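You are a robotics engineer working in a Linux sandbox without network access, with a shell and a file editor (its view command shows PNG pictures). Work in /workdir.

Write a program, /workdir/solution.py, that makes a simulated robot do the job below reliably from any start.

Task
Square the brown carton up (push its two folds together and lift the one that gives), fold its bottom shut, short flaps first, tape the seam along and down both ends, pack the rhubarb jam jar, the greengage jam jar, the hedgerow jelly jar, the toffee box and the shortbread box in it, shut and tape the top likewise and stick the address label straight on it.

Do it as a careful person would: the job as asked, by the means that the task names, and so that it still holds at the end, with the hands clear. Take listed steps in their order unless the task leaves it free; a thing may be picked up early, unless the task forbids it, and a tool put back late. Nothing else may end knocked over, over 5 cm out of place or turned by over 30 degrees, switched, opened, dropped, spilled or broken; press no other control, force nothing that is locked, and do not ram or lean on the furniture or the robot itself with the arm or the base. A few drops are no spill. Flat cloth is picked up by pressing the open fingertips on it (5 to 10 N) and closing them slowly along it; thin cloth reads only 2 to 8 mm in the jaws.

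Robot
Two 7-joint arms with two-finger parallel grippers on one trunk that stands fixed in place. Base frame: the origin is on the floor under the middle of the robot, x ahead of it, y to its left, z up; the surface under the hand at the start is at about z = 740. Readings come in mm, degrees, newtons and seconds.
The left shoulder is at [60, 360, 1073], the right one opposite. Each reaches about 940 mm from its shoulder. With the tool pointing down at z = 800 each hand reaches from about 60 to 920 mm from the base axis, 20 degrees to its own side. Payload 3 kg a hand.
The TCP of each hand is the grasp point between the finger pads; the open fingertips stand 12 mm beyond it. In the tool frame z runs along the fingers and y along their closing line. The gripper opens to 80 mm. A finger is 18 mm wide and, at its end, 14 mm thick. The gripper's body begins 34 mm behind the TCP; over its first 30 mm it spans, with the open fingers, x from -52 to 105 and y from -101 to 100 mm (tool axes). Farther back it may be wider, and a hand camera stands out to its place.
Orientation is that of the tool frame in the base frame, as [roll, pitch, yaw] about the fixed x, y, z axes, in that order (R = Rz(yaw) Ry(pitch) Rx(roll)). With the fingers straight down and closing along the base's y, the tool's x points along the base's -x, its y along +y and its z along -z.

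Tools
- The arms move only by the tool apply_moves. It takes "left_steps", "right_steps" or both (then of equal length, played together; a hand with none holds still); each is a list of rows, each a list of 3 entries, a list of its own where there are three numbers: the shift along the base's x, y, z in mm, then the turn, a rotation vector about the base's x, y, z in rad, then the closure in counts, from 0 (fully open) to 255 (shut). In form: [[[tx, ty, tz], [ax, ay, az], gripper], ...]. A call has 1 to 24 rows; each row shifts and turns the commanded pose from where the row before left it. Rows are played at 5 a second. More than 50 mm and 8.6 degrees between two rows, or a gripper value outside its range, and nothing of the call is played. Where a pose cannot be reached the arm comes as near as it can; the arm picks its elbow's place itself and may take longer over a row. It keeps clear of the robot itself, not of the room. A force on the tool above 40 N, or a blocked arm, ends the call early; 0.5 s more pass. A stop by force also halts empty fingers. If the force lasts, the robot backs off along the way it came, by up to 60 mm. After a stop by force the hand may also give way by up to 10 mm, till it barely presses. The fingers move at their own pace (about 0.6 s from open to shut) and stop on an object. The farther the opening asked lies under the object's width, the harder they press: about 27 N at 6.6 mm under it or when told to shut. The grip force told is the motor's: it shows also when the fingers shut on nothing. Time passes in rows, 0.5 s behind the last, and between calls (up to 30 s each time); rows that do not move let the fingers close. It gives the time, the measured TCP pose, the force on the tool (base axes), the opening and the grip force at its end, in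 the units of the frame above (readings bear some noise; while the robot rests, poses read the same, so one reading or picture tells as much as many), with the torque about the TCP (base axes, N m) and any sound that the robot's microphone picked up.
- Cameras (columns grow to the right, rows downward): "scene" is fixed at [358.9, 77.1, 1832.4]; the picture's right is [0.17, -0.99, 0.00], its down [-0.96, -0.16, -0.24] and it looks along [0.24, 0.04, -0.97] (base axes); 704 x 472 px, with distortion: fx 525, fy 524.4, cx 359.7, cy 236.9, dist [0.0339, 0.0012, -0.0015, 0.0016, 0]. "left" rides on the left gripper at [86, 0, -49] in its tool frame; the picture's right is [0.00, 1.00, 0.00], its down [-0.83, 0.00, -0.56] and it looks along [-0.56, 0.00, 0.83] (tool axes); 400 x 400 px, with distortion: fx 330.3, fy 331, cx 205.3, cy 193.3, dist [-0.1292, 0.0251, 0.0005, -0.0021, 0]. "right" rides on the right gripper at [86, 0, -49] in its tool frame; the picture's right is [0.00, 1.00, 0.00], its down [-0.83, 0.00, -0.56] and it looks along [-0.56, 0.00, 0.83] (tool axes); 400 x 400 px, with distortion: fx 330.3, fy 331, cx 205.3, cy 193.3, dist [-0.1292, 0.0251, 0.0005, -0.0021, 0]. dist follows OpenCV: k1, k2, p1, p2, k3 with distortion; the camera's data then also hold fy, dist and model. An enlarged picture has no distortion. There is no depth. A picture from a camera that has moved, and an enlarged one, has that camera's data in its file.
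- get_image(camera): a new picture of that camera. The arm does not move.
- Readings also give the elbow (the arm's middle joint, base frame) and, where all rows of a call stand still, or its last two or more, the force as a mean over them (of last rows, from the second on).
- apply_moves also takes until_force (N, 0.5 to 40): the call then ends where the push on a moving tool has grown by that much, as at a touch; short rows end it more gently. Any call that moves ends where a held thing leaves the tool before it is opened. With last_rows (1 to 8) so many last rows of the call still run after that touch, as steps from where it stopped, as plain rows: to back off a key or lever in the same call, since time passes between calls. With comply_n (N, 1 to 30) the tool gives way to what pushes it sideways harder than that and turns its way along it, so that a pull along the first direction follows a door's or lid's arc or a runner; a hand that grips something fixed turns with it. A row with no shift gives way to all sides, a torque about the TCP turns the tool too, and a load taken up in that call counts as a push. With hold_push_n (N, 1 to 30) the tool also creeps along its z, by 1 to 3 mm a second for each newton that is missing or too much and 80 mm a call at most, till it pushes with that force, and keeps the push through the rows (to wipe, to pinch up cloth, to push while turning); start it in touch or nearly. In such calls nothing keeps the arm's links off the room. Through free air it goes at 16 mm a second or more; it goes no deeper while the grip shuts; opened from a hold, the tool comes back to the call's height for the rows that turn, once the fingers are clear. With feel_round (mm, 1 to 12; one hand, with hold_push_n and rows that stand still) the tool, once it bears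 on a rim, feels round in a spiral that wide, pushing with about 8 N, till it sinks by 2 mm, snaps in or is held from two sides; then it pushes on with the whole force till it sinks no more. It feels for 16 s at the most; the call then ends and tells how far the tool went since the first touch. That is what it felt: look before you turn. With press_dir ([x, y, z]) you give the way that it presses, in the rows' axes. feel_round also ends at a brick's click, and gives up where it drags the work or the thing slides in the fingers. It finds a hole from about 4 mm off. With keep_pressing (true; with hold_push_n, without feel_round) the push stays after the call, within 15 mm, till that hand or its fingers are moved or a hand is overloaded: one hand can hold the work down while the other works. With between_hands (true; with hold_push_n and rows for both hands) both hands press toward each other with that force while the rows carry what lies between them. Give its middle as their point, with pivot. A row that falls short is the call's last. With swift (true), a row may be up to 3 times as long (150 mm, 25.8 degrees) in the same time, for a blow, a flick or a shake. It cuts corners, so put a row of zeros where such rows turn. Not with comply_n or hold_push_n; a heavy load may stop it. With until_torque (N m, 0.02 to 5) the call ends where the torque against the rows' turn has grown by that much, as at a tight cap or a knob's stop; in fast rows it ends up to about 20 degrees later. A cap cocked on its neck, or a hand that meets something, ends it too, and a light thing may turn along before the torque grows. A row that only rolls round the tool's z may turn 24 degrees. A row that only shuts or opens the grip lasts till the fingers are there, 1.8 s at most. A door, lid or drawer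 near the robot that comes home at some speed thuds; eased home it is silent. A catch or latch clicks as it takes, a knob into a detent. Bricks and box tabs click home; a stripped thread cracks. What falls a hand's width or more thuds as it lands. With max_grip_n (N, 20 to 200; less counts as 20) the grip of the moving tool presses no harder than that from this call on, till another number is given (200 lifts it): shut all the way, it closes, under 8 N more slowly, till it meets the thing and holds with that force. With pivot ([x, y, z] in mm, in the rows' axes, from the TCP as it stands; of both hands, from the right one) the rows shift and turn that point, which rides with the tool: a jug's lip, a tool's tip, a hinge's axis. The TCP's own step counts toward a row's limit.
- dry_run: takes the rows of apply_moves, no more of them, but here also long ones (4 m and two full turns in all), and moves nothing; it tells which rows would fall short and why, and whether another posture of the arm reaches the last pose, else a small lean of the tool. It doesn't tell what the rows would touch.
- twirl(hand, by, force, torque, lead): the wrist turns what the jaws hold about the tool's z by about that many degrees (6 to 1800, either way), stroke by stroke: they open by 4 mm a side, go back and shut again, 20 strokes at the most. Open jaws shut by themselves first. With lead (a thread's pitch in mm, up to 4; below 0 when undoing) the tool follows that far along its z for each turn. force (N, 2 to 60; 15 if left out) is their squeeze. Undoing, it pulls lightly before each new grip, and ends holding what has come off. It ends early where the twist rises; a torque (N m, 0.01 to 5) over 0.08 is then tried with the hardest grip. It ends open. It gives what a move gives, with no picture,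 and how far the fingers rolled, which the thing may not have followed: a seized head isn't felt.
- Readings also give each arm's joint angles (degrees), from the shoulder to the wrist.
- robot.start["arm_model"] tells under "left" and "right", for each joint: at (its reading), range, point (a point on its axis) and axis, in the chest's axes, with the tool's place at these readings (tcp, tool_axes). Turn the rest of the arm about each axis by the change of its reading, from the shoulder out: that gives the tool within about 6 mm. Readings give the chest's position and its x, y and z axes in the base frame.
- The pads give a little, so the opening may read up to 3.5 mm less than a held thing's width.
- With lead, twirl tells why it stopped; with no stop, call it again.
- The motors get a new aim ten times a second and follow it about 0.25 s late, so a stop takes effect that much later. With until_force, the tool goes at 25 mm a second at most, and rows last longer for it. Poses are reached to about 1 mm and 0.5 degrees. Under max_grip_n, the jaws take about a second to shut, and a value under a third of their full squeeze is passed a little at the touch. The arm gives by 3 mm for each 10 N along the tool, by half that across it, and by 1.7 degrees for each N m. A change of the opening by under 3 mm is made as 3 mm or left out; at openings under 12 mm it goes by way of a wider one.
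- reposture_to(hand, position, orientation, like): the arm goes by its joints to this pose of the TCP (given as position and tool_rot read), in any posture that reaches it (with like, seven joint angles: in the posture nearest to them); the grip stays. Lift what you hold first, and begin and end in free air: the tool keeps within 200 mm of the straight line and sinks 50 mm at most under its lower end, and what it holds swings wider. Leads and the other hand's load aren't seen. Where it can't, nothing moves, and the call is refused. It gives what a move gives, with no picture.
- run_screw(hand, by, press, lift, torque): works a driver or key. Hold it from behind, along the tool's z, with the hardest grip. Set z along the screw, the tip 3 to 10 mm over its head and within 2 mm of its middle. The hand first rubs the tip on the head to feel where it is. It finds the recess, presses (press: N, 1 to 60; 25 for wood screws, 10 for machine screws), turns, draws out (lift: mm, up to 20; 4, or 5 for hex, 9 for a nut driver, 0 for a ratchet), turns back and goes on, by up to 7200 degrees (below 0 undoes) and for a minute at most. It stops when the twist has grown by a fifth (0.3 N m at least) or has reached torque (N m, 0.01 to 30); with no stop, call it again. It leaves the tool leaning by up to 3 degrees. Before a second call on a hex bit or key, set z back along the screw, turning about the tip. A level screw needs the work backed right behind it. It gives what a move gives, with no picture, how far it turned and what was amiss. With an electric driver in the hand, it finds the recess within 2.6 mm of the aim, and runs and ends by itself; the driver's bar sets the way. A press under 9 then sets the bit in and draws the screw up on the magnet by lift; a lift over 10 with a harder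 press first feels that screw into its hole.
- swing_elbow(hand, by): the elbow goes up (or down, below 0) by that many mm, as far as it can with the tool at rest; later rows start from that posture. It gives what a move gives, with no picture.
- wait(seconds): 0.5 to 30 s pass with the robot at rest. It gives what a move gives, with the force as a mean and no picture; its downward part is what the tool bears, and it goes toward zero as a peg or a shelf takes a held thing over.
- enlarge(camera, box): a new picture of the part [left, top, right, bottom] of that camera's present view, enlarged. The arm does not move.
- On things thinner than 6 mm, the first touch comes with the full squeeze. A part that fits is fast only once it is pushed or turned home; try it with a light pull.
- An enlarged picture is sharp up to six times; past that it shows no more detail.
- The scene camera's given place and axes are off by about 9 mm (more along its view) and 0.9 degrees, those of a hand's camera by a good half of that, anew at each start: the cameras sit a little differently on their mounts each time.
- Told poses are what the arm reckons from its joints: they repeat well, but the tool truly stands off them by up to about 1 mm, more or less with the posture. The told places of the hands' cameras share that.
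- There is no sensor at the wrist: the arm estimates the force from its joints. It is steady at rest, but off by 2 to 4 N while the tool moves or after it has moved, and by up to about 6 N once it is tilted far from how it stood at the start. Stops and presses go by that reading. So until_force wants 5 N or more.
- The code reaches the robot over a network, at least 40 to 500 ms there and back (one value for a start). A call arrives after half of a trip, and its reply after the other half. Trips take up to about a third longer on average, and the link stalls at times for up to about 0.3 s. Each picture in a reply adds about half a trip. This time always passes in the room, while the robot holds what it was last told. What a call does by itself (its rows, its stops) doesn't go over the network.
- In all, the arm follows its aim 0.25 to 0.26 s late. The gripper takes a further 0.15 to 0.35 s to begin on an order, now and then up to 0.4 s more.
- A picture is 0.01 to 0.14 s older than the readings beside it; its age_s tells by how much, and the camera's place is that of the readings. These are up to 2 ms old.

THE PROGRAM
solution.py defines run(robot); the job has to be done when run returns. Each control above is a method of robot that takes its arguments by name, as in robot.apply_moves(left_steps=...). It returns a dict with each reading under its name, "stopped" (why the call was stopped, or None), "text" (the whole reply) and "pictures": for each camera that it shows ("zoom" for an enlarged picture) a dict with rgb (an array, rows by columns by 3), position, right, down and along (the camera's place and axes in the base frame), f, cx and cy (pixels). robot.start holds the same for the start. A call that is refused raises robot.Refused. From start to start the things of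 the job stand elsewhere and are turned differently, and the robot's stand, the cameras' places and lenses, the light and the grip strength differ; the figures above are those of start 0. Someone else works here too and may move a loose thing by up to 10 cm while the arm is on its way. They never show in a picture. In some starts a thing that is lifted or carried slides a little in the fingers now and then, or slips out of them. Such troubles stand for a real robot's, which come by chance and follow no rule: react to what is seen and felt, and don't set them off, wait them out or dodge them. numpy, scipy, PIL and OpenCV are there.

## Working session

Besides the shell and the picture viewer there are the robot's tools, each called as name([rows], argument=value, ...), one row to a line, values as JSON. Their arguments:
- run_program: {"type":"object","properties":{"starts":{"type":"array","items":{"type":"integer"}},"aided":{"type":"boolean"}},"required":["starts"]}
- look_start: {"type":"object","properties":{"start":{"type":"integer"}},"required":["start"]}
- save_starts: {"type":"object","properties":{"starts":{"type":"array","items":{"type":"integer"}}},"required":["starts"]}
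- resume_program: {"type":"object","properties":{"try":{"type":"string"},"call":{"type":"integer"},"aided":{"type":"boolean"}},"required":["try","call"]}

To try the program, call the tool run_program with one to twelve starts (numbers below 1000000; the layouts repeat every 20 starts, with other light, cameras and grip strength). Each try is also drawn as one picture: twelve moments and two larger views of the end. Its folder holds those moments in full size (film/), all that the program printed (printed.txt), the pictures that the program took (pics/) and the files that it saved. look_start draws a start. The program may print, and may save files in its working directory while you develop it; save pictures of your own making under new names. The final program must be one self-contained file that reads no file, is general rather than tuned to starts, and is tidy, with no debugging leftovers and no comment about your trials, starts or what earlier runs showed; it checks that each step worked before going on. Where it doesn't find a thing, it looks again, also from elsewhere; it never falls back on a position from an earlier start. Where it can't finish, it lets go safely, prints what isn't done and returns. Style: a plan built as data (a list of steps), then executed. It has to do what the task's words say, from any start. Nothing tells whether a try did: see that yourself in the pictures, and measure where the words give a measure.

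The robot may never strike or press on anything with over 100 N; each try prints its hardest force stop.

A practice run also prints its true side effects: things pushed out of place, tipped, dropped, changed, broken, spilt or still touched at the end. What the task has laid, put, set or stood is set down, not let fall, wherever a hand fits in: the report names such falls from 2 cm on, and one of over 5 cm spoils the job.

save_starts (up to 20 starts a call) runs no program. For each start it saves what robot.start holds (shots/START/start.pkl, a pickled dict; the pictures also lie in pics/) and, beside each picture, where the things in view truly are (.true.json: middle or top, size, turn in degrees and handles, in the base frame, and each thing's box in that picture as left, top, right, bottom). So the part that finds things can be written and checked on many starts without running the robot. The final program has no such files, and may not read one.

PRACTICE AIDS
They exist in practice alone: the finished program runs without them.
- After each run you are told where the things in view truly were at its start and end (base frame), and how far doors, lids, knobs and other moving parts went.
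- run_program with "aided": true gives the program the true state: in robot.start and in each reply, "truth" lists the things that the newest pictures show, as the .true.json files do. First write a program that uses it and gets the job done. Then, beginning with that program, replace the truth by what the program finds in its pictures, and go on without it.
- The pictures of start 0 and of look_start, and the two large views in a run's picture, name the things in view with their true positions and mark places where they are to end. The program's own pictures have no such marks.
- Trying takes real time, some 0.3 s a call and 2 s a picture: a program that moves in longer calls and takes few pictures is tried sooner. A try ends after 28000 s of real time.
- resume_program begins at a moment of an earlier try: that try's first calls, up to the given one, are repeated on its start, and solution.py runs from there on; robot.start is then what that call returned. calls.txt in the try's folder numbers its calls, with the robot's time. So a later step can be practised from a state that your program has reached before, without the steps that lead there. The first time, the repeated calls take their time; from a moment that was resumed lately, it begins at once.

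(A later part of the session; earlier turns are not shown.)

```bash
cd /workdir; cat src/55_goods.py
```

```text
# ------------------------------------------------------------------ the goods

GRIP_DEPTH = 7                              # how far under its top a good is taken
FLOOR = 7                                   # the carton's floor over the table
SPREAD_FLAPS = (-28, -28, -84, -84)


def rim(good):
    return ring(good.half, [good.height]) if good.tint else border(good.half, good.width / 2, good.height, 8)


def obstacles(job, skip, carton=None):
    """Points on the leaflet, on the goods other than skip and on the carton that stands open."""
    up, across = lattice(span(0, 300, 15), span(-225, 225, 15)).T
    points = [world(job.leaflet, np.column_stack([up * cos(63) - 15, across, up * sin(63)])),
              world(job.leaflet, lattice(span(130, 200, 15), [-225, 225], span(0, 270, 15)))]
    points += [world(job.goods[good.name], rim(good)) for good in GOODS if good is not skip and good.name in job.goods]
    if carton is not None:
        points.append(world(carton, np.vstack([border(120, 165, 112), border(158, 82, 175), border(120, 85, 50)])))
    return np.vstack(points)


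def holding(good, place, R):
    """The pose of the hand round a good at a place."""
    ahead = unit(R[:, 0] * [1, 1, 0])
    return Pose(world(place, Z * (good.height - GRIP_DEPTH)) + good.offset * ahead, R, good.width + 18)


def choose_grasp(good, place, points, tilts=(0, 15, -15, 25, -25), liked=-45, room=3):
    """The roomiest reachable grasp, as upright and as near the liked yaw as may be, or None."""
    yaws = span(-180, 75, 15) if good.tint else place[2] + np.array([0, 180])
    for tilt in tilts:
        grasps = [holding(good, place, down(yaw) @ turn(Y, tilt)) for yaw in yaws]
        rated = [(min(clearance(grasp, points), 12) - abs(heading("left", grasp) - liked) / 200, grasp)
                 for grasp in grasps if reachable("left", grasp) and reachable("left", backed(grasp, 105))]
        if rated and max(rating for rating, _ in rated) > room:
            return max(rated, key=lambda pair: pair[0])[1]
    return None


def carry(job, goal, points, load=None):
    """Take the left hand to the goal at the lowest height that leaves room all the way."""
    for height in span(135, 375, 15):
        way = job.arms.route("left", goal, height)[:3]
        poses = [Pose(a.p + (b.p - a.p) * k, (a if k < 0.5 else b).R, OPEN)
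                 for a, b in zip(way, way[1:]) for k in span(0, 1, 0.125)]
        if min(clearance(pose, points, load) for pose in poses) > 14:
            break
    job.arms.travel(height, left=goal)


def inspect(job, good, carton=None, liked=-45):
    """Hover over a good till it is seen under the hand; returns the grasp and the picture."""
    others = np.array([place[:2] for name, place in job.goods.items() if name != good.name]).reshape(-1, 1, 2)
    for _ in range(4):
        points = obstacles(job, good, carton)
        last = job.goods[good.name]
        grasp = choose_grasp(good, last, points, liked=liked)
        require(grasp, f"there is no room to take the {good.name}")
        carry(job, backed(grasp, 105), obstacles(job, None, carton))
        place, view = pinpoint(job, "left", good.name, good.shape, last,
                               lambda spots: spots[(apart(spots, others) > 38).all(0)])
        job.goods[good.name] = place
        if apart(place, last) < 15 and abs(wrap(place[2] - last[2], 180)) < 15:
            return choose_grasp(good, place, points, liked=heading("left", grasp)) or grasp, view
    raise Trouble(f"the {good.name} does not stay in its place")


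def jam_tint(view, place):
    """The colour of a jar's side just under its lid, as log(red / green) and log(green / blue)."""
    toward = view.origin[:2] - place[:2]
    angles, z = lattice(np.degrees(np.arctan2(toward[1], toward[0])) + span(-40, 40, 10), [40, 44, 48]).T
    pixels = view.project(world([*place[:2], 0], np.column_stack([25 * cos(angles), 25 * sin(angles), z])))
    logs = np.log(pick(view.image, pixels) + 4)
    return np.median(logs[:, :2] - logs[:, 1:], axis=0)


def name_goods(job, attempt):
    """Look at each good from close by and tell the jars apart by their jam."""
    job.arms.reposture("right", Pose(np.array([450.0, -400, 380]), down(), OPEN))
    views = {good.name: inspect(job, good)[1] for good in GOODS}
    jars = [good for good in GOODS if good.tint]
    seen = [(job.goods[good.name], jam_tint(views[good.name], job.goods[good.name])) for good in jars]
    best = min(itertools.permutations(seen),
               key=lambda order: sum(np.sum((tint - good.tint) ** 2) for good, (_, tint) in zip(jars, order)))
    job.goods.update({good.name: place for good, (place, _) in zip(jars, best)})


def take(job, good, grasp, points):
    """Close the left hand on a good."""
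    arms = job.arms
    carry(job, backed(grasp, 45), points)
    try:
        arms.drive("left", [grasp], until_force=12)
        require(abs(arms.grip("left", SHUT) - good.width + 2) < 6, f"the {good.name} is not between the fingers")
    except Trouble:
        arms.drive("left", [opened(arms.aim["left"], grasp.opening), backed(grasp, 105)], step=15)
        raise
    job.taken = ("left", opened(grasp, SHUT))


def bring(job, good, goal, points):
    """Carry the held good to the goal and note where it fell if it slips out."""
    arms = job.arms
    try:
        carry(job, goal, points, (np.hypot(good.half + good.offset, good.width / 2), good.height - GRIP_DEPTH))
        if arms.measured("left").opening < good.width - 8:
            raise Slipped(f"the {good.name} has slipped out")
    except Slipped:
        job.goods[good.name] = np.array([*arms.aim["left"].p[:2], job.goods[good.name][2]])
        raise


def in_the_way(job, points, margin=0):
    """Whether any of the points (last axis but one) lies where the carton or a hand will pass low."""
    busy = False
    for spot, half, left in ((job.squaring_spot, 165, 215), (job.squaring_spot, 112, 318), (job.squaring_spot, 50, 338),
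                             (job.taping_spot, 190, 150), (job.taping_spot, 125, 215)):
        busy |= (np.abs(points[..., 0] - spot[0]) < half + margin) & (points[..., 1] < spot[1] + left + margin)
    for k in span(0, 1, 0.2):
        seen = np.abs(local(job.carton + (job.squaring_spot - job.carton) * k, points))
        busy |= (seen[..., 0] < TUBE + 10 + margin) & (seen[..., 1] < 205 + margin)
    return busy.any(-1)


def parking_place(job, good, grasp):
    """The nearest free place from which the good can be packed later, and the pose to set it down."""
    here = job.goods[good.name]
    now, later = obstacles(job, good), obstacles(job, good, job.taping_spot)
    spots = lattice(span(job.front + 20, 880, 6), span(job.left_edge - 620, job.left_edge - 20, 6), [0])
    neighbours, places = cKDTree(now[:, :2]), []
    for yaw in [here[2]] if good.tint else [here[2], 0, 90]:
        rims = spots[:, None] + world((0, 0, yaw), rim(good))
        free = ((rims[..., 0] > job.front).all(1) & (rims[..., 1] < job.left_edge).all(1)
                & ~in_the_way(job, rims, 5) & (neighbours.query(rims[..., :2])[0].min(1) > 14))
        places += [spot + [0, 0, yaw] for spot in spots[free]]
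    for place in sorted(places, key=lambda place: apart(place, here)):
        if choose_grasp(good, place, later, tilts=[0], room=8):
            for twist in (0, 45, -45, 90, -90, 135, -135, 180) if good.tint else place[2] - here[2] + span(0, 180, 180):
                goal = holding(good, place, turn(Z, twist) @ grasp.R)
                if reachable("left", goal) and reachable("left", raised(goal, 150)) and clearance(goal, now) > 6:
                    return place, opened(goal, SHUT)
    raise Trouble(f"there is no free place for the {good.name}")


def set_aside(job, good):
    """Move a good to a parking place."""
    arms = job.arms
    grasp = inspect(job, good)[0]
    place, goal = parking_place(job, good, grasp)
    take(job, good, grasp, obstacles(job, None))
    bring(job, good, moved(goal, 20 * Z), obstacles(job, good))
    arms.drive("left", [moved(goal, Z / 2)], step=5)
    job.goods[good.name], job.taken = place, None
    arms.grip("left", grasp.opening)
    arms.drive("left", [backed(arms.aim["left"], 60)], step=20)
    inspect(job, good, liked=heading("left", goal))


def clear_work_spot(job, attempt):
    """Set aside the goods that stand where the carton and the hands will go, or that are hard to take."""
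    for _ in range(3 * len(GOODS)):
        waiting = [good for good in GOODS if in_the_way(job, world(job.goods[good.name], rim(good)))
                   or not choose_grasp(good, job.goods[good.name], obstacles(job, good, job.taping_spot), tilts=[0])]
        if not waiting:
            return
        free = [good for good in waiting if choose_grasp(good, job.goods[good.name], obstacles(job, good))]
        set_aside(job, max(free or waiting, key=lambda good: job.goods[good.name][1]))
    raise Trouble("the goods do not stay out of the way")


def slot_place(job, good):
    return np.array([*world(job.carton, [*good.slot, 0])[:2], job.carton[2]])


def pack(job, attempt, good):
    """Set a good down in its slot, with the hand's camera toward the middle of the carton."""
    arms = job.arms
    yaw = job.carton[2] - (180 if good.slot[0] < 0 else 0)
    take(job, good, inspect(job, good, job.carton, liked=yaw)[0], obstacles(job, None, job.carton))
    goal = opened(holding(good, slot_place(job, good), down(yaw)), SHUT)
    bring(job, good, raised(goal, 200), obstacles(job, good, job.carton))
    arms.drive("left", [raised(goal, 135)], step=20)
    arms.drive("left", [raised(goal, 72)], until_force=15)
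    del job.goods[good.name]
    job.taken = None
    arms.grip("left", good.width + 5)
    arms.drive("left", [raised(arms.aim["left"], 245)], step=20)
    arms.grip("left", OPEN)
    view = arms.look("left")
    shape = good.shape._replace(on=good.shape.on + FLOOR * Z, off=good.shape.off + FLOOR * Z)
    require(search([view], shape, around(slot_place(job, good), 15, 3), [job.carton[2]])[1] > 0.3,
            f"the {good.name} is not in its slot")
```

```bash
cd /workdir; cat src/70_tape.py src/80_plan.py src/9_dev.py tools/build.py
```

```text
# ------------------------------------------------------------------ tape and label

GRIP = np.array([-37.0, -16, 29])           # where the gun is held, in its frame as it lies
HANDLE, ROLLER_RADIUS = 22, 12.5
LEVER = np.array([176.5, -34, 0])           # from the grip to the roller
TAIL = 58                                   # how far the tape runs down each end


def take_gun(job):
    """Find the gun and close the right hand on its handle."""
    arms, grasp = job.arms, Pose(GRIP, down(), OPEN)
    for _ in range(4):
        last = job.gun
        arms.travel(220, last, right=moved(grasp, 150 * Z))
        job.gun = pinpoint(job, "right", "tape gun", tape_gun(), last)[0]
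        if near(job.gun, last, 20, 12):
            break
    if job.gun_home is None:
        job.gun_home = job.gun
    arms.drive("right", [moved(grasp, 45 * Z)], job.gun)
    arms.drive("right", [grasp], job.gun, step=7)
    if abs(arms.grip("right", SHUT) - HANDLE) > 3:
        arms.drive("right", [opened(arms.aim["right"], OPEN), at(job.gun, moved(grasp, 150 * Z))], step=20)
        raise Trouble("the gun's handle is not between the fingers")
    job.taken = ("right", arms.aim["right"])


def gun_axes(lean):
    """The upright gun: nose down at lean 0, nose ahead at 90, the roll on the far or upper side."""
    return np.column_stack([[sin(lean), 0, -cos(lean)], [cos(lean), 0, sin(lean)], -Y])


def carry_gun(job, path):
    """Move the held gun through poses in the base frame and note where it fell if it slips out."""
    arms = job.arms
    try:
        arms.drive("right", path, step=30, sweep=6, rest=2)
        if arms.measured("right").opening < HANDLE - 6:
            raise Slipped("the gun has slipped out")
    except Slipped:
        hand = arms.aim["right"]
        job.gun = np.array([*(hand.p - turn(Z, job.gun[2]) @ GRIP)[:2], job.gun[2]])
        arms.drive("right", [opened(raised(hand, 250), OPEN), Pose(raised(hand, 250).p, down(), OPEN)])
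        raise


def tape_seam(job, attempt, hinge):
    """Roll the tape up the far end, along the seam and down the near end, and cut it there."""
    arms, top = job.arms, hinge + CARD / 2
    arms.drive("left", [job.anchor], step=3, rest=2)
    require_press(job, hinge)
    if not attempt:
        expect_flaps(job, hinge, (90, 90, 90, 90), "the flaps are not shut", hands=["right"])
    take_gun(job)
    carton, lever = job.carton, LEVER.copy()

    def rolling(x, z, facing, lean, press=0, gap=0):
        """The roller on the point x, z (from the top) of a face, set deeper by what arm and grip give."""
        normal, gun = np.array([cos(facing), 0, sin(facing)]), gun_axes(lean)
        sideways = np.cross(gun[:, 2], unit(gun @ lever))
        give = 0.45 * normal + 1.05 * sideways * (sideways @ normal)
        roller = [x, 0, top + z] + normal * (ROLLER_RADIUS + gap) - press * give
        return at(carton, Pose(roller - gun @ lever, gun @ down(), SHUT))

    def roll(*points, step=4, sweep=3):
        arms.drive("right", [rolling(*point) for point in points], step=step, sweep=sweep, rest=2)

    def bear_on(x, z, facing, lean, press):
        """Press on a face and learn from the hand's pose where the roller really sits in the grip."""
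        normal = np.array([cos(facing), 0, sin(facing)])
        for _ in range(4):
            roll((x, z, facing, lean, press))
            hand = arms.measured("right")
            roller = local(carton, hand.p + hand.R @ down() @ lever)
            miss = (roller - [x, 0, top + z]) @ normal - (ROLLER_RADIUS - 1)
            lever[:] += np.clip(-miss, -6, 6) * (normal @ gun_axes(lean))
            if abs(miss) < 2.5:
                return
        raise Trouble("the roller does not meet the carton where it should")

    lifted = opened(moved(arms.aim["right"], 100 * Z), SHUT)
    carry_gun(job, [lifted, Pose(raised(lifted, 280).p + 30 * Y, gun_axes(90) @ down(), SHUT),
                    at(carton, Pose(np.array([160, -225, top + 200]), gun_axes(20) @ down(), SHUT)),
                    rolling(OUTER_L, 40, 0, -5, gap=18), rolling(OUTER_L, -TAIL, 0, -5, gap=12)])
    arms.sounds.clear()
    bear_on(OUTER_L, -TAIL, 0, -5, 6)
    roll((OUTER_L, -8, 0, -5, 6), step=6)
    roll((OUTER_L, -4, 0, -5, 0, 1), *((OUTER_L, 0, facing, -3, 0, 2) for facing in (0, 30, 60, 90)), (110, 0, 90, 0, 0, 3))
    bear_on(108, 0, 90, 0, 10)
    roll((40, 0, 90, 0, 10), step=6)
    require(any("rip" in sound for sound in arms.sounds), "the tape does not unroll")

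    beside = flap_pose(Y, HALF_W, hinge, 90, 18, 50)
    arms.drive("left", [astride(top + 18), moved(astride(top + 48), 60 * Y),
                        Pose(np.array([-40, 140, top + 70]), down(-90), OPEN), moved(beside, 30 * Z), moved(beside, 3 * Z)],
               carton, step=20)
    arms.drive("left", [moved(beside, -7 * Z)], carton, step=3, rest=2)

    roll((-30, 0, 90, 20, 10), (-105, 0, 90, 62, 6), step=8)
    roll((-114, 0, 90, 65, 6), (-115, 0, 115, 68, 4), (-117, -2, 140, 70, 1), (-OUTER_L, -4, 160, 72, 0, 1),
         (-OUTER_L, -6, 180, 75, 0, 1.5), (-OUTER_L, -10, 180, 75, 0, 1), (-OUTER_L, -12, 180, 75, 6))
    roll((-OUTER_L, -TAIL, 180, 72, 6), step=6)
    for lean in (42, 36, 30):
        roll((-OUTER_L, -TAIL, 180, lean, 6), step=6, sweep=2)
        if any("snap" in sound for sound in arms.sounds):
            break
    else:
        raise Trouble("the blade does not cut the tape")
    roll((-OUTER_L, -TAIL, 180, lean, 0, 35), step=6)
    roll((-OUTER_L, -20, 180, 60, 0, 60), (-OUTER_L, 100, 180, 60, 0, 60), step=10)
    arms.drive("left", [moved(beside, 40 * Z), Pose(np.array([0, 260, top + 160]), down(-90), OPEN)], carton, step=20)


def put_gun_back(job, attempt, hinge):
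    """Lay the gun down where it was taken from."""
    arms = job.arms
    rest = at(job.gun_home, Pose(GRIP, down(), SHUT))
    if attempt:
        take_gun(job)
        way = [raised(opened(arms.aim["right"], SHUT), 110), raised(rest, 110)]
    else:
        way = [at(job.carton, Pose(np.array([-150, -255, hinge + 170.0]), gun_axes(90) @ down(), SHUT)), raised(rest, 210)]
    carry_gun(job, way + [moved(rest, 35 * Z)])
    arms.drive("right", [moved(rest, Z)], step=6)
    arms.grip("right", OPEN)
    job.taken = None
    arms.drive("right", [moved(arms.aim["right"], 150 * Z)])
    job.gun = pinpoint(job, "right", "tape gun", tape_gun(), job.gun_home)[0]
    require(near(job.gun, job.gun_home, 25, 15), "the gun does not lie in its place")
    job.gun_home = None


def check_tape(job, attempt, hinge):
    """With both hands off, the flaps have to stay shut."""
    expect_flaps(job, hinge, (90, 90, 90, 90), "the tape does not hold the flaps shut", 12)


def label_pose(x, z, pitch, opening):
    """The right hand pointing ahead and down by the pitch, one finger over the other."""
    return Pose(np.array([x, 0, z], float), turn(Y, pitch - 90) @ down(90), opening)


def stick_label(job, attempt):
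    """Peel the label off by its free end, lay it lengthwise on the right flap and press it down."""
    arms = job.arms
    for _ in range(3):
        last = job.label
        arms.travel(280, right=camera_pose(world(last, 75 * Z), 90, 11, 240))
        view = arms.look("right")
        guess = search([view], label_feeder(), around(last, 120, 4), span(-30, 30, 3))[0]
        job.label, quality = fit([view], address_label(75), guess, [15, 15, 6], (5, 2.5))
        if near(job.label, last, 25, 20):
            break
    require(quality[0] > 0.6, "the label is not on its feeder")
    arms.travel(170, job.label, right=label_pose(-90, 169, 50, 50))
    arms.drive("right", [label_pose(-90, 89, 50, 50), label_pose(-45, 89, 50, 50)], job.label, step=12, rest=2)
    arms.drive("right", [label_pose(-37, 111, 50, 50)], job.label, step=5, rest=1)
    arms.grip("right", SHUT, max_grip_n=20)
    arms.drive("right", [label_pose(-20, 159, 50, SHUT), label_pose(-10, 229, 50, SHUT)], job.label, step=8, rest=1)

    top = UPRIGHT + CARD / 2
    flap = np.array([*world(job.carton, [0, -38, 0])[:2], job.carton[2]])
    arms.drive("right", [raised(arms.aim["right"], 260), at(flap, label_pose(-27, 260, 40, SHUT)),
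                         at(flap, label_pose(-27, top + 80, 40, SHUT))], rest=2)
    arms.drive("right", [label_pose(x, top + z, pitch, SHUT) for x, z, pitch in ((-27, 68, 40), (-40, 48, 45), (-47, 30, 50))],
               flap, step=4, rest=1)
    arms.grip("right", 12)
    arms.drive("right", [label_pose(-70, top + 30, 50, 12)], flap, step=3, rest=1)
    arms.drive("right", [label_pose(-90, top + 90, 50, 12)], flap, step=10)
    for x in (38, 0, -38):
        press = Pose(np.array([x, 0, top + 9]), turn(X, 10) @ down(90), 8)
        arms.drive("right", [moved(press, 25 * Z)], flap, step=20)
        arms.drive("right", [press], flap, step=5, rest=3)
        arms.drive("right", [moved(press, 25 * Z)], flap, step=10)


def check_label(job, attempt):
    arms, top = job.arms, UPRIGHT + CARD / 2
    aimed = np.array([*world(job.carton, [0, -38, 0])[:2], job.carton[2]])
    arms.travel(260, right=camera_pose(world(aimed, top * Z), 90, 20, 260))
    view = arms.look("right")
    guess = search([view], address_label(top), around(aimed, 40, 3))[0]
    place, quality = fit([view], address_label(top), guess, [15, 15, 6], (5, 2.5))
    require(quality[0] > 0.5 and near(place, aimed, 25, 6), "the label is not straight on the carton")


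# ------------------------------------------------------------------ the plan

def clear_hands(job, attempt=0):
    """Lift both hands away from the work."""
    job.arms.travel(330, **{hand: Pose(np.array([430.0, SIDE[hand] * 400, 360]), down(-45 * SIDE[hand]), OPEN)
                            for hand in HANDS})


Step = namedtuple("Step", "name action tries arguments", defaults=(3, ()))
PLAN = [Step("survey the table", survey),
        Step("calibrate the cameras", calibrate),
        Step("find the things", find_things),
        Step("tell the goods apart", name_goods),
        Step("clear the work spot", clear_work_spot, 10),
        Step("slide the carton to the work spot", slide_carton),
        Step("square the carton up", square_up),
        Step("stand it bottom up", stand_bottom_up),
        Step("fold the short bottom flaps", fold_short_bottom_flaps),
        Step("swing the seam into line", swing_carton),
        Step("fold the long bottom flaps", fold_long_bottom_flaps),
        Step("tape the bottom", tape_seam, 6, [BOTTOM_UP]),
        Step("put the tape gun back", put_gun_back, 6, [BOTTOM_UP]),
        Step("check the bottom tape", check_tape, 1, [BOTTOM_UP]),
        Step("turn the carton upright", turn_upright),
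        Step("spread the top flaps", spread_flaps),
        *(Step(f"pack the {good.name}", pack, 6, [good]) for good in GOODS),
        Step("fold the short top flaps", fold_short_top_flaps),
        Step("fold the long top flaps", fold_long_top_flaps),
        Step("tape the top", tape_seam, 6, [UPRIGHT]),
        Step("put the tape gun back", put_gun_back, 6, [UPRIGHT]),
        Step("check the top tape", check_tape, 1, [UPRIGHT]),
        Step("stick the label on", stick_label),
        Step("check the label", check_label, 1),
        Step("clear the hands", clear_hands)]


def set_down(job):
    """Put what a hand still holds back where it was taken."""
    if job.taken:
        arms, (hand, pose), job.taken = job.arms, job.taken, None
        if arms.measured(hand).opening > 10:
            arms.drive(hand, [raised(arms.aim[hand], 300), raised(pose, 300), moved(pose, 40 * Z)], step=30, sweep=6)
            arms.drive(hand, [moved(pose, Z)], step=6)
        arms.grip(hand, OPEN)
        arms.drive(hand, [moved(arms.aim[hand], 60 * Z)], step=20)


def perform(job, step):
    """Try a step till it works or its tries are used up."""
    for attempt in range(step.tries):
        try:
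            set_down(job)
            step.action(job, attempt, *step.arguments)
            return True
        except Trouble as trouble:
            print(f"{step.name}: {trouble}")
    return False


def run(robot):
    job = Job(robot)
    for index, step in enumerate(PLAN):
        if not perform(job, step):
            print("Not done: " + "; ".join(step.name for step in PLAN[index:]))
            return
    print("The carton is packed, taped and labelled.")
import pickle, os, sys, traceback, copy, time
np.set_printoptions(precision=1, suppress=True, linewidth=200)
OPT = dict(a.split('=') for a in DEV_ARGS if '=' in a)
LOG = open('log.txt', 'w', buffering=1)
def log(*a): print(*a, file=LOG)
def f0(v): return ','.join(f'{x:.0f}' for x in v)
class Spy:
    def __init__(s, robot, n):
        s._r = robot; s.n = n; s.start = robot.start; s.Refused = robot.Refused; s.T = {}; s.seen = {}; s.note(robot.start); s.step = ''
    def note(s, r):
        s.now = {t['name'].replace('brown carton ', ''): t for t in r.get('truth') or []}; s.T.update(s.now)
        for k in s.now: s.seen[k] = s.n
    def state(s):
        ab = {'back': 'B', 'front': 'F', 'left': 'L', 'right': 'R', 'bottom': 'b', 'top': 't', 'flap': '', 'wall': 'w'}
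        c = s.now.get('brown carton')
        return (f"({f0(c['centre'])} y{c['yaw']:.1f} t{c['tilt']:.0f}) " if c else '') + ' '.join(f"{''.join(ab.get(w, w) for w in n.split())}{v['now']:.0f}" for n, v in sorted(s.now.items()) if 'now' in v and abs(v['now']) > 2)
    def __getattr__(s, name):
        def call(**kw):
            s.n += 1
            try: r = getattr(s._r, name)(**kw)
            except s._r.Refused as e:
                log(s.n, name, 'REFUSED', e); raise
            s.note(r)
            if 'left_position' in r and name != 'get_image':
                fr = [f for f in traceback.extract_stack()[:-1] if f.name not in ('call', 'play', 'move', 'drive', 'both', 'grip', 'travel', 'reposture', 'wait', 'roll')][-1]
                o = f'{s.n} {fr.name}:{fr.lineno} {name[:4]}'
                for h in HANDS:
                    if h + '_steps' in kw or kw.get('hand') == h:
                        o += f" |{h[0]} {f0(r[h + '_position'] - TABLE)} F{f0(r[h + '_ft_force'])} w{r[h + '_grip_width']:.0f} q{f0(r[h + '_joint angles'])}"
                        if r[h + '_grasp_force'] > 8:
                            R = Rotation.from_euler('xyz', r[h + '_tool_rot'], True).as_matrix()
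                            for k, t in ((k, t) for k, t in s.now.items() if 'centre' in t):
                                d = (np.array(t['centre']) - r[h + '_position']) @ R
                                if 'now' not in t and k != 'brown carton' and np.linalg.norm(d) < 62: o += f" <{k[:4]} {f0(d)} t{t['tilt']:.0f}>"
                log(o, s.state(), [l for l in r['text'].splitlines() if l.startswith('heard')] or '', r['stopped'] or '')
            return r
        return call
_look = Arms.look
def look(self, hand):
    v = _look(self, hand); spy = self.robot; os.makedirs('views', exist_ok=True)
    pickle.dump((hand, self.reading['pictures'][hand], tuple(self.measured(hand)), self.gains[hand], dict(self.mount_error), dict(spy.T), dict(spy.seen), spy.step), open(f'views/{spy.n:03d}.pkl', 'wb'))
    return v
Arms.look = look
_fit = fit
def fit(views, shape, guess, *a, **k):
    v, q = _fit(views, shape, guess, *a, **k); log('   fit', shape.colour, np.array(guess), '->', v, (q * 100).round().astype(int)); return v, q
def run(robot):
    first, n = 0, 0
    if 'from' in OPT:
        src, first = OPT['from'].split(':'); first = int(first)
        n, state, armstate = pickle.load(open(f'/workdir/runs/{src}/state{first}.pkl', 'rb'))
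    spy = Spy(robot, n); job = Job(spy)
    if 'from' in OPT:
        job.__dict__.update(state); aim = armstate.pop('aim'); job.arms.__dict__.update(armstate); job.arms.aim = {h: Pose(*p) for h, p in aim.items()}
    for i, step in list(enumerate(PLAN))[first:int(OPT.get('until', 99))]:
        state = {k: v for k, v in job.__dict__.items() if k not in ('arms', 'views', 'anchor')}
        state['anchor'] = job.anchor and tuple(job.anchor)
        if isinstance(job.anchor, tuple) and not isinstance(job.anchor, Pose): job.anchor = Pose(*job.anchor)
        pickle.dump((spy.n, state, dict(aim={h: tuple(p) for h, p in job.arms.aim.items()}, gains=job.arms.gains, mount_error=job.arms.mount_error)), open(f'state{i}.pkl', 'wb'))
        spy.step = i; log(f'== {i} {step.name} @{spy.n} t={job.arms.reading["clock"]:.0f}')
        step = step._replace(tries=min(step.tries, int(OPT.get('tries', 99)))) if step.tries <= 3 else step
        try: ok = perform(job, step)
        except Exception:
            print(traceback.format_exc()[-700:]); ok = False
        log('   est', job.carton, 'goods', {k[:4]: (v[:2] - spy.T[k]['centre'][:2]).round().tolist() for k, v in job.goods.items() if k in spy.T})
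        if not ok:
            print('FAILED', i, step.name, spy.n); return
    print('ok', spy.n)
import sys,glob
parts=sorted(glob.glob('/workdir/src/[1-8]*.py'))
s=''.join(open(p).read() for p in parts)
open('/workdir/dev/sol.py','w').write(s)
if len(sys.argv)>1:
    if sys.argv[1]=='final': open('/workdir/solution.py','w').write(s)
    else: open('/workdir/solution.py','w').write(s+'\n\nDEV_ARGS='+repr(sys.argv[1:])+'\n'+open('/workdir/src/9_dev.py').read())
```

```bash
cd /workdir; ls tools dev runs | head -150
```

```text
dev:
__pycache__
kin.py
lib.py
sol.py

runs:
002_start1
003_start3
004_start3
005_start6
006_start2
008_start9
009_start3
010_start3
011_start3
012_start3
013_start3
014_start3
015_start3
016_start3
017_start3
018_start3
019_start3
020_start3
021_start3
022_start3
023_start3
024_start3
025_start3
026_start3
027_start3
028_start3
029_start3
030_start3
031_start3
032_start3
033_start3
034_start3
035_start3
036_start3
037_start3
038_start3
039_start3
040_start3
041_start3
042_start3
043_start3
044_start3
045_start3
046_start0
047_start0
048_start0
048_start1
048_start2
048_start3
048_start4
048_start5
048_start6
048_start7
048_start8
048_start9
049_start1
049_start10
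049_start11
049_start12
049_start13
049_start14
049_start15
049_start16
049_start17
049_start18
049_start19
050_start3
051_start3
052_start3

tools:
build.py
cat.py
layouts.py
mock.py
montage.py
parktest.py
vt.py
```

```bash
cd /workdir; cat tools/mock.py tools/parktest.py tools/vt.py tools/cat.py; cat dev/kin.py
```

```text
import sys; sys.path.insert(0,'/workdir/dev')
import warnings; warnings.simplefilter('ignore')
import types, traceback, collections, re
sol=types.ModuleType('sol'); sys.modules['sol']=sol; exec(compile(re.sub(r'miss = \(roller.*','miss = 0',open('/workdir/dev/sol.py').read().replace('- HANDLE) > 3','- HANDLE) > 99')),'/workdir/dev/sol.py','exec'),sol.__dict__)
from sol import *
from kin import K, armdist
np.set_printoptions(precision=0,suppress=True,linewidth=200)
class Mock:
    class Refused(Exception): pass
    def __init__(s):
        s.P={h:[np.array([450.,SIDE[h]*400,1100]),down(),80] for h in HANDS}; s.q={h:K[h].ik(*s.P[h][:2],[0,0,0,130,0,50,0])[0] for h in HANDS}; s.start=s.read(); s.worst={}; s.n=0; s.hands=[]
    def read(s):
        r={'stopped':None,'text':'heard: rip, snap','pictures':{}}
        for h,(p,R,w) in s.P.items(): r.update({h+'_position':(p).tolist(),h+'_tool_rot':Rotation.from_matrix(R).as_euler('xyz',True),h+'_grip_width':max(w,50),h+'_ft_force':[0,0,0]})
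        return r
    def apply_moves(s,**kw):
        s.n+=1; rows={h:kw[h+'_steps'] for h in HANDS if h+'_steps' in kw}; fr=[f for f in traceback.extract_stack()[:-1] if f.name not in ('call','play','move','drive','both','grip','travel','roll')][-1]; key=f'{fr.name}:{fr.lineno}'
        for i in range(len(next(iter(rows.values())))):
            for h in rows:
                d,a,g=rows[h][i]; assert np.linalg.norm(d)<=50 and np.degrees(np.linalg.norm(a))<8.6
                s.P[h]=[s.P[h][0]+d,Rotation.from_rotvec(a).as_matrix()@s.P[h][1],80-g*80/255]
                q,e=K[h].ik(*s.P[h][:2],s.q[h],it=4,null=.02); s.q[h],e=K[h].ik(*s.P[h][:2],q,it=15)
                w=s.worst.setdefault(key,[0,999,None]); 
                if e>w[0]: w[0]=e; w[2]=(h,s.q[h].round())
            w[1]=min(w[1],armdist(s.q['left'],s.q['right'])[0][0])
        return s.read()
    def reposture_to(s,hand,position,orientation,like):
        s.n+=1; s.P[hand][:2]=np.array(position),Rotation.from_euler('xyz',orientation,True).as_matrix(); s.q[hand],e=K[hand].ik(*s.P[hand][:2],like)
        if e>2: print('reposture fails',hand,position)
        return s.read()
    def wait(s,**k): s.n+=1; return s.read()
sol.require=lambda *a:None
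Arms.look=lambda s,h:None
sol.search=lambda v,sh,spots,yaws=None:(np.r_[spots.mean(0),0 if yaws is None else np.mean(yaws)],1)
sol.fit=lambda v,sh,g,*a,**k:(np.array(g,float),np.ones(1))
sol.pinpoint=lambda job,hand,name,shape,last,free=None:(last,None)
def go(front,gun,label,leaf,first=5):
    m=Mock(); job=Job(m); job.gun=np.array(gun,float); job.label=np.array(label,float); job.leaflet=np.array([leaf,0,0.]); job.front=front
    src=open('/workdir/dev/sol.py').read(); a=src.index("    y = job.gun[1] + 424"); exec('if 1:\n'+src[a:src.index('\n\n',a)],{**globals(),'job':job})
    job.carton=job.squaring_spot.copy(); job.goods={g.name:np.array([400+70*i,job.squaring_spot[1]+380,0]) for i,g in enumerate(GOODS)}
    for st in PLAN[first:]: st.action(job,0,*st.arguments)
    print(job.squaring_spot,job.taping_spot,m.n,'calls')
    for k,w in m.worst.items():
        if w[0]>2 or w[1]<120: print('  ',k,'err %.0f'%w[0],'arms',w[1],w[2] if w[0]>2 else '')
if __name__=='__main__':
    for a in [(408,(615,-311,-1),(685,-470,0),835),(458,(688,-203,-2),(735,-370,0),900),(258,(537,-342,1),(519,-527,0),735),(308,(578,-157,5),(546,-329,0),770),(458,(619,-373,5),(685,-520,0),900)]: go(*a)
import sys; sys.path.insert(0,'/workdir/tools')
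from vt import *
import sol
FR={}
for s in range(20):
    V,T,err=load(s); S=[V(f'survey_{h}{i}') for i in(0,1) for h in HANDS]; t0=time.time()
    class J: pass
    job=J(); job.front,job.left_edge=table_edges(S); t=T['brown carton']; job.carton=np.r_[world([*t['centre'][:2],t['yaw']+90],[0,-80,0])[:2],t['yaw']+90]
    job.gun=np.r_[T['red tape gun']['centre'][:2],0]; job.leaflet=search(S,leaflet(),table_spots(job,750,200,8)+[200,0])[0]
    lab,sc=search(S,label_feeder(),table_spots(job,975,800,8)); e=apart(lab,T['address label']['centre']) if 'address label' in T else -1
    src=open('/workdir/dev/sol.py').read(); a=src.index("    y = job.gun[1] + 424"); exec('if 1:\n'+src[a:src.index('\n\n',a)],{**globals(),'job':job})
    job.goods={g.name:np.r_[T[g.name]['centre'][:2],0 if g.tint else T[g.name]['yaw']] for g in GOODS}; out=[]
    def aside(job,good):
        g=choose_grasp(good,job.goods[good.name],obstacles(job,good)); require(g,'no grasp '+good.name); p,goal=parking_place(job,good,g); job.goods[good.name]=p; out.append(f"{good.name[0]}{'T' if g.R[2,2]>-.99 else ''}{p[0]:.0f},{p[1]:.0f}")
    sol.set_aside=aside
    try: clear_work_spot(job,0)
    except Trouble as x: out.append(str(x).upper())
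    print(s,'tab %.0f %.0f'%(job.front,job.left_edge),'sq',job.squaring_spot[:2].round(),'tp',job.taping_spot[:2].round(),'lab %.0f %.2f'%(e,sc),*out,'%.0fs'%(time.time()-t0))
import sys,pickle,time; sys.path.insert(0,'/workdir/dev')
from sol import *
np.set_printoptions(precision=1,suppress=True,linewidth=200)
def load(s):
    D=lambda n:pickle.load(open(f'/workdir/data/{s}/{n}.pkl','rb'))
    err={h:np.zeros(6) for h in HANDS}; W={h:white_balance(D(f'survey_{h}0')[0]['rgb']) for h in HANDS}
    T=D('truth0')
    def V(n):
        p,tt,r=D(n); h='right' if 'right' in n or n in('gun1','label0') else 'left'
        for t in tt: T[t['name'].replace('brown carton ','')]=t
        return View(h,p,(r[h+'_position']-TABLE,Rotation.from_euler('xyz',r[h+'_tool_rot'],True).as_matrix()),r[h+'_grip_width'],W[h],err)
    return V,T,err
def draw(v,shape,vals,k=1):
    im=np.ascontiguousarray(np.clip(v.image*(.6+.4*v.clear[...,None]),0,255).astype(np.uint8))
    mix,sp,nr=outline(v,[world(vals,s) for s in shape.solids(*vals[3:])],shape.rim,None)
    of=edge_offsets(v,shape.colour,sp,nr,2.5); im=cv2.resize(im,None,fx=k,fy=k,interpolation=cv2.INTER_CUBIC)
    for p,o in zip(sp,of): cv2.circle(im,tuple(np.int32((p+.5)*k)),1,(0,255,0) if abs(o)<1 else (255,0,0) if np.isnan(o) else (0,0,255),-1)
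    return im[:,:,::-1]
import sys,cv2,numpy as np,glob
# cat.py out cols width files...
out,cols,w=sys.argv[1],int(sys.argv[2]),int(sys.argv[3])
ims=[]
for f in sys.argv[4:]:
    im=cv2.imread(f); h=int(im.shape[0]*w/im.shape[1]); im=cv2.resize(im,(w,h),interpolation=cv2.INTER_AREA if w<im.shape[1] else cv2.INTER_CUBIC)
    cv2.putText(im,f.split('/')[-1][:-4],(4,16),0,0.5,(0,0,255),1); ims.append(im)
rows=[]
for i in range(0,len(ims),cols):
    r=ims[i:i+cols]; H=max(x.shape[0] for x in r)
    r=[np.pad(x,((0,H-x.shape[0]),(0,0),(0,0))) for x in r]
    while len(r)<cols: r.append(r[0]*0)
    rows.append(np.hstack(r))
cv2.imwrite('/workdir/view/'+out+'.png',np.vstack(rows))
import numpy as np, pickle
from scipy.spatial.transform import Rotation as Rot
M=pickle.load(open('/workdir/shots/0/start.pkl','rb'))['arm_model']
CH=np.array([0,0,1073.])
def rv(a,t):
    K=np.array([[0,-a[2],a[1]],[a[2],0,-a[0]],[-a[1],a[0],0]]); return np.eye(3)+np.sin(t)*K+(1-np.cos(t))*K@K
class Kin:
    def __init__(s,h):
        m=M[h]; s.at=np.array(m['at']); s.rng=np.array(m['range']); s.pt=np.array(m['point'])+CH
        s.ax=np.array(m['axis']); s.ax/=np.linalg.norm(s.ax,axis=1)[:,None]; s.tcp=np.array(m['tcp'])+CH; s.R0=Rot.from_matrix(np.array(m['tool_axes']).T).as_matrix(); s.h=h
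    def fk(s,q):
        R=np.eye(3); t=np.zeros(3); P=[];A=[]
        for i in range(7):
            P.append(R@s.pt[i]+t); A.append(R@s.ax[i])
            Q=rv(s.ax[i],np.radians(q[i]-s.at[i])); t=t+R@(s.pt[i]-Q@s.pt[i]); R=R@Q
        return R@s.tcp+t,R@s.R0,np.array(P),np.array(A)
    def jac(s,q):
        p,R,P,A=s.fk(q); return p,R,np.vstack([np.cross(A,p-P).T/300,A.T])
    def ik(s,p,R,q,it=60,null=0.0,pref=None,margin=3):
        q=np.array(q,float); lo,hi=s.rng[:,0]+margin,s.rng[:,1]-margin
        for _ in range(it):
            p0,R0,J=s.jac(q); e=np.r_[(p-p0)/300,Rot.from_matrix(R@R0.T).as_rotvec()]
            n=np.linalg.norm(e)
            if n<1e-4 and not null: break
            if n>.4: e*=.4/n
            Jp=J.T@np.linalg.inv(J@J.T+1e-4*np.eye(6)); dq=Jp@e
            if null:
                u=(2*q-lo-hi)/(hi-lo); g=-u**5 if pref is None else np.radians(pref-q)
                dq+=null*(np.eye(7)-Jp@J)@g
            q=np.clip(q+np.degrees(dq),lo,hi)
        p0,R0,_,_=s.fk(q)
        return q,np.linalg.norm(p-p0)+np.degrees(Rot.from_matrix(R@R0.T).magnitude())
    def margin(s,q): return np.min(np.minimum(q-s.rng[:,0],s.rng[:,1]-q))
K={h:Kin(h) for h in M}
if __name__=='__main__':
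    np.set_printoptions(precision=1,suppress=True)
    for h in K:
        print(h,*K[h].fk([0,0,0,90,0,90,0]),sep='\n')
def skeleton(h,q):
    p,R,P,A=K[h].fk(q); w=p-R[:,2]*210
    sh=P[1]; el=P[3]; wr=P[5]
    return {'up':(sh,el),'fore':(el,wr),'w6':(wr-A[5]*40,wr+A[5]*40),'w7':(w-R[:,2]*50,p-R[:,2]*100),'body':(p-R[:,2]*65-R[:,1]*75,p-R[:,2]*65+R[:,1]*75)}
def armdist(ql,qr):
    a,b=skeleton('left',ql),skeleton('right',qr); t=np.linspace(0,1,25)[:,None]; o=[]
    for n,(p,q) in a.items():
        for m,(r,s) in b.items():
            o.append((round(float(np.linalg.norm((p+(q-p)*t)[:,None]-(r+(s-r)*t)[None],axis=2).min())),n,m))
    return sorted(o)[:5]
```

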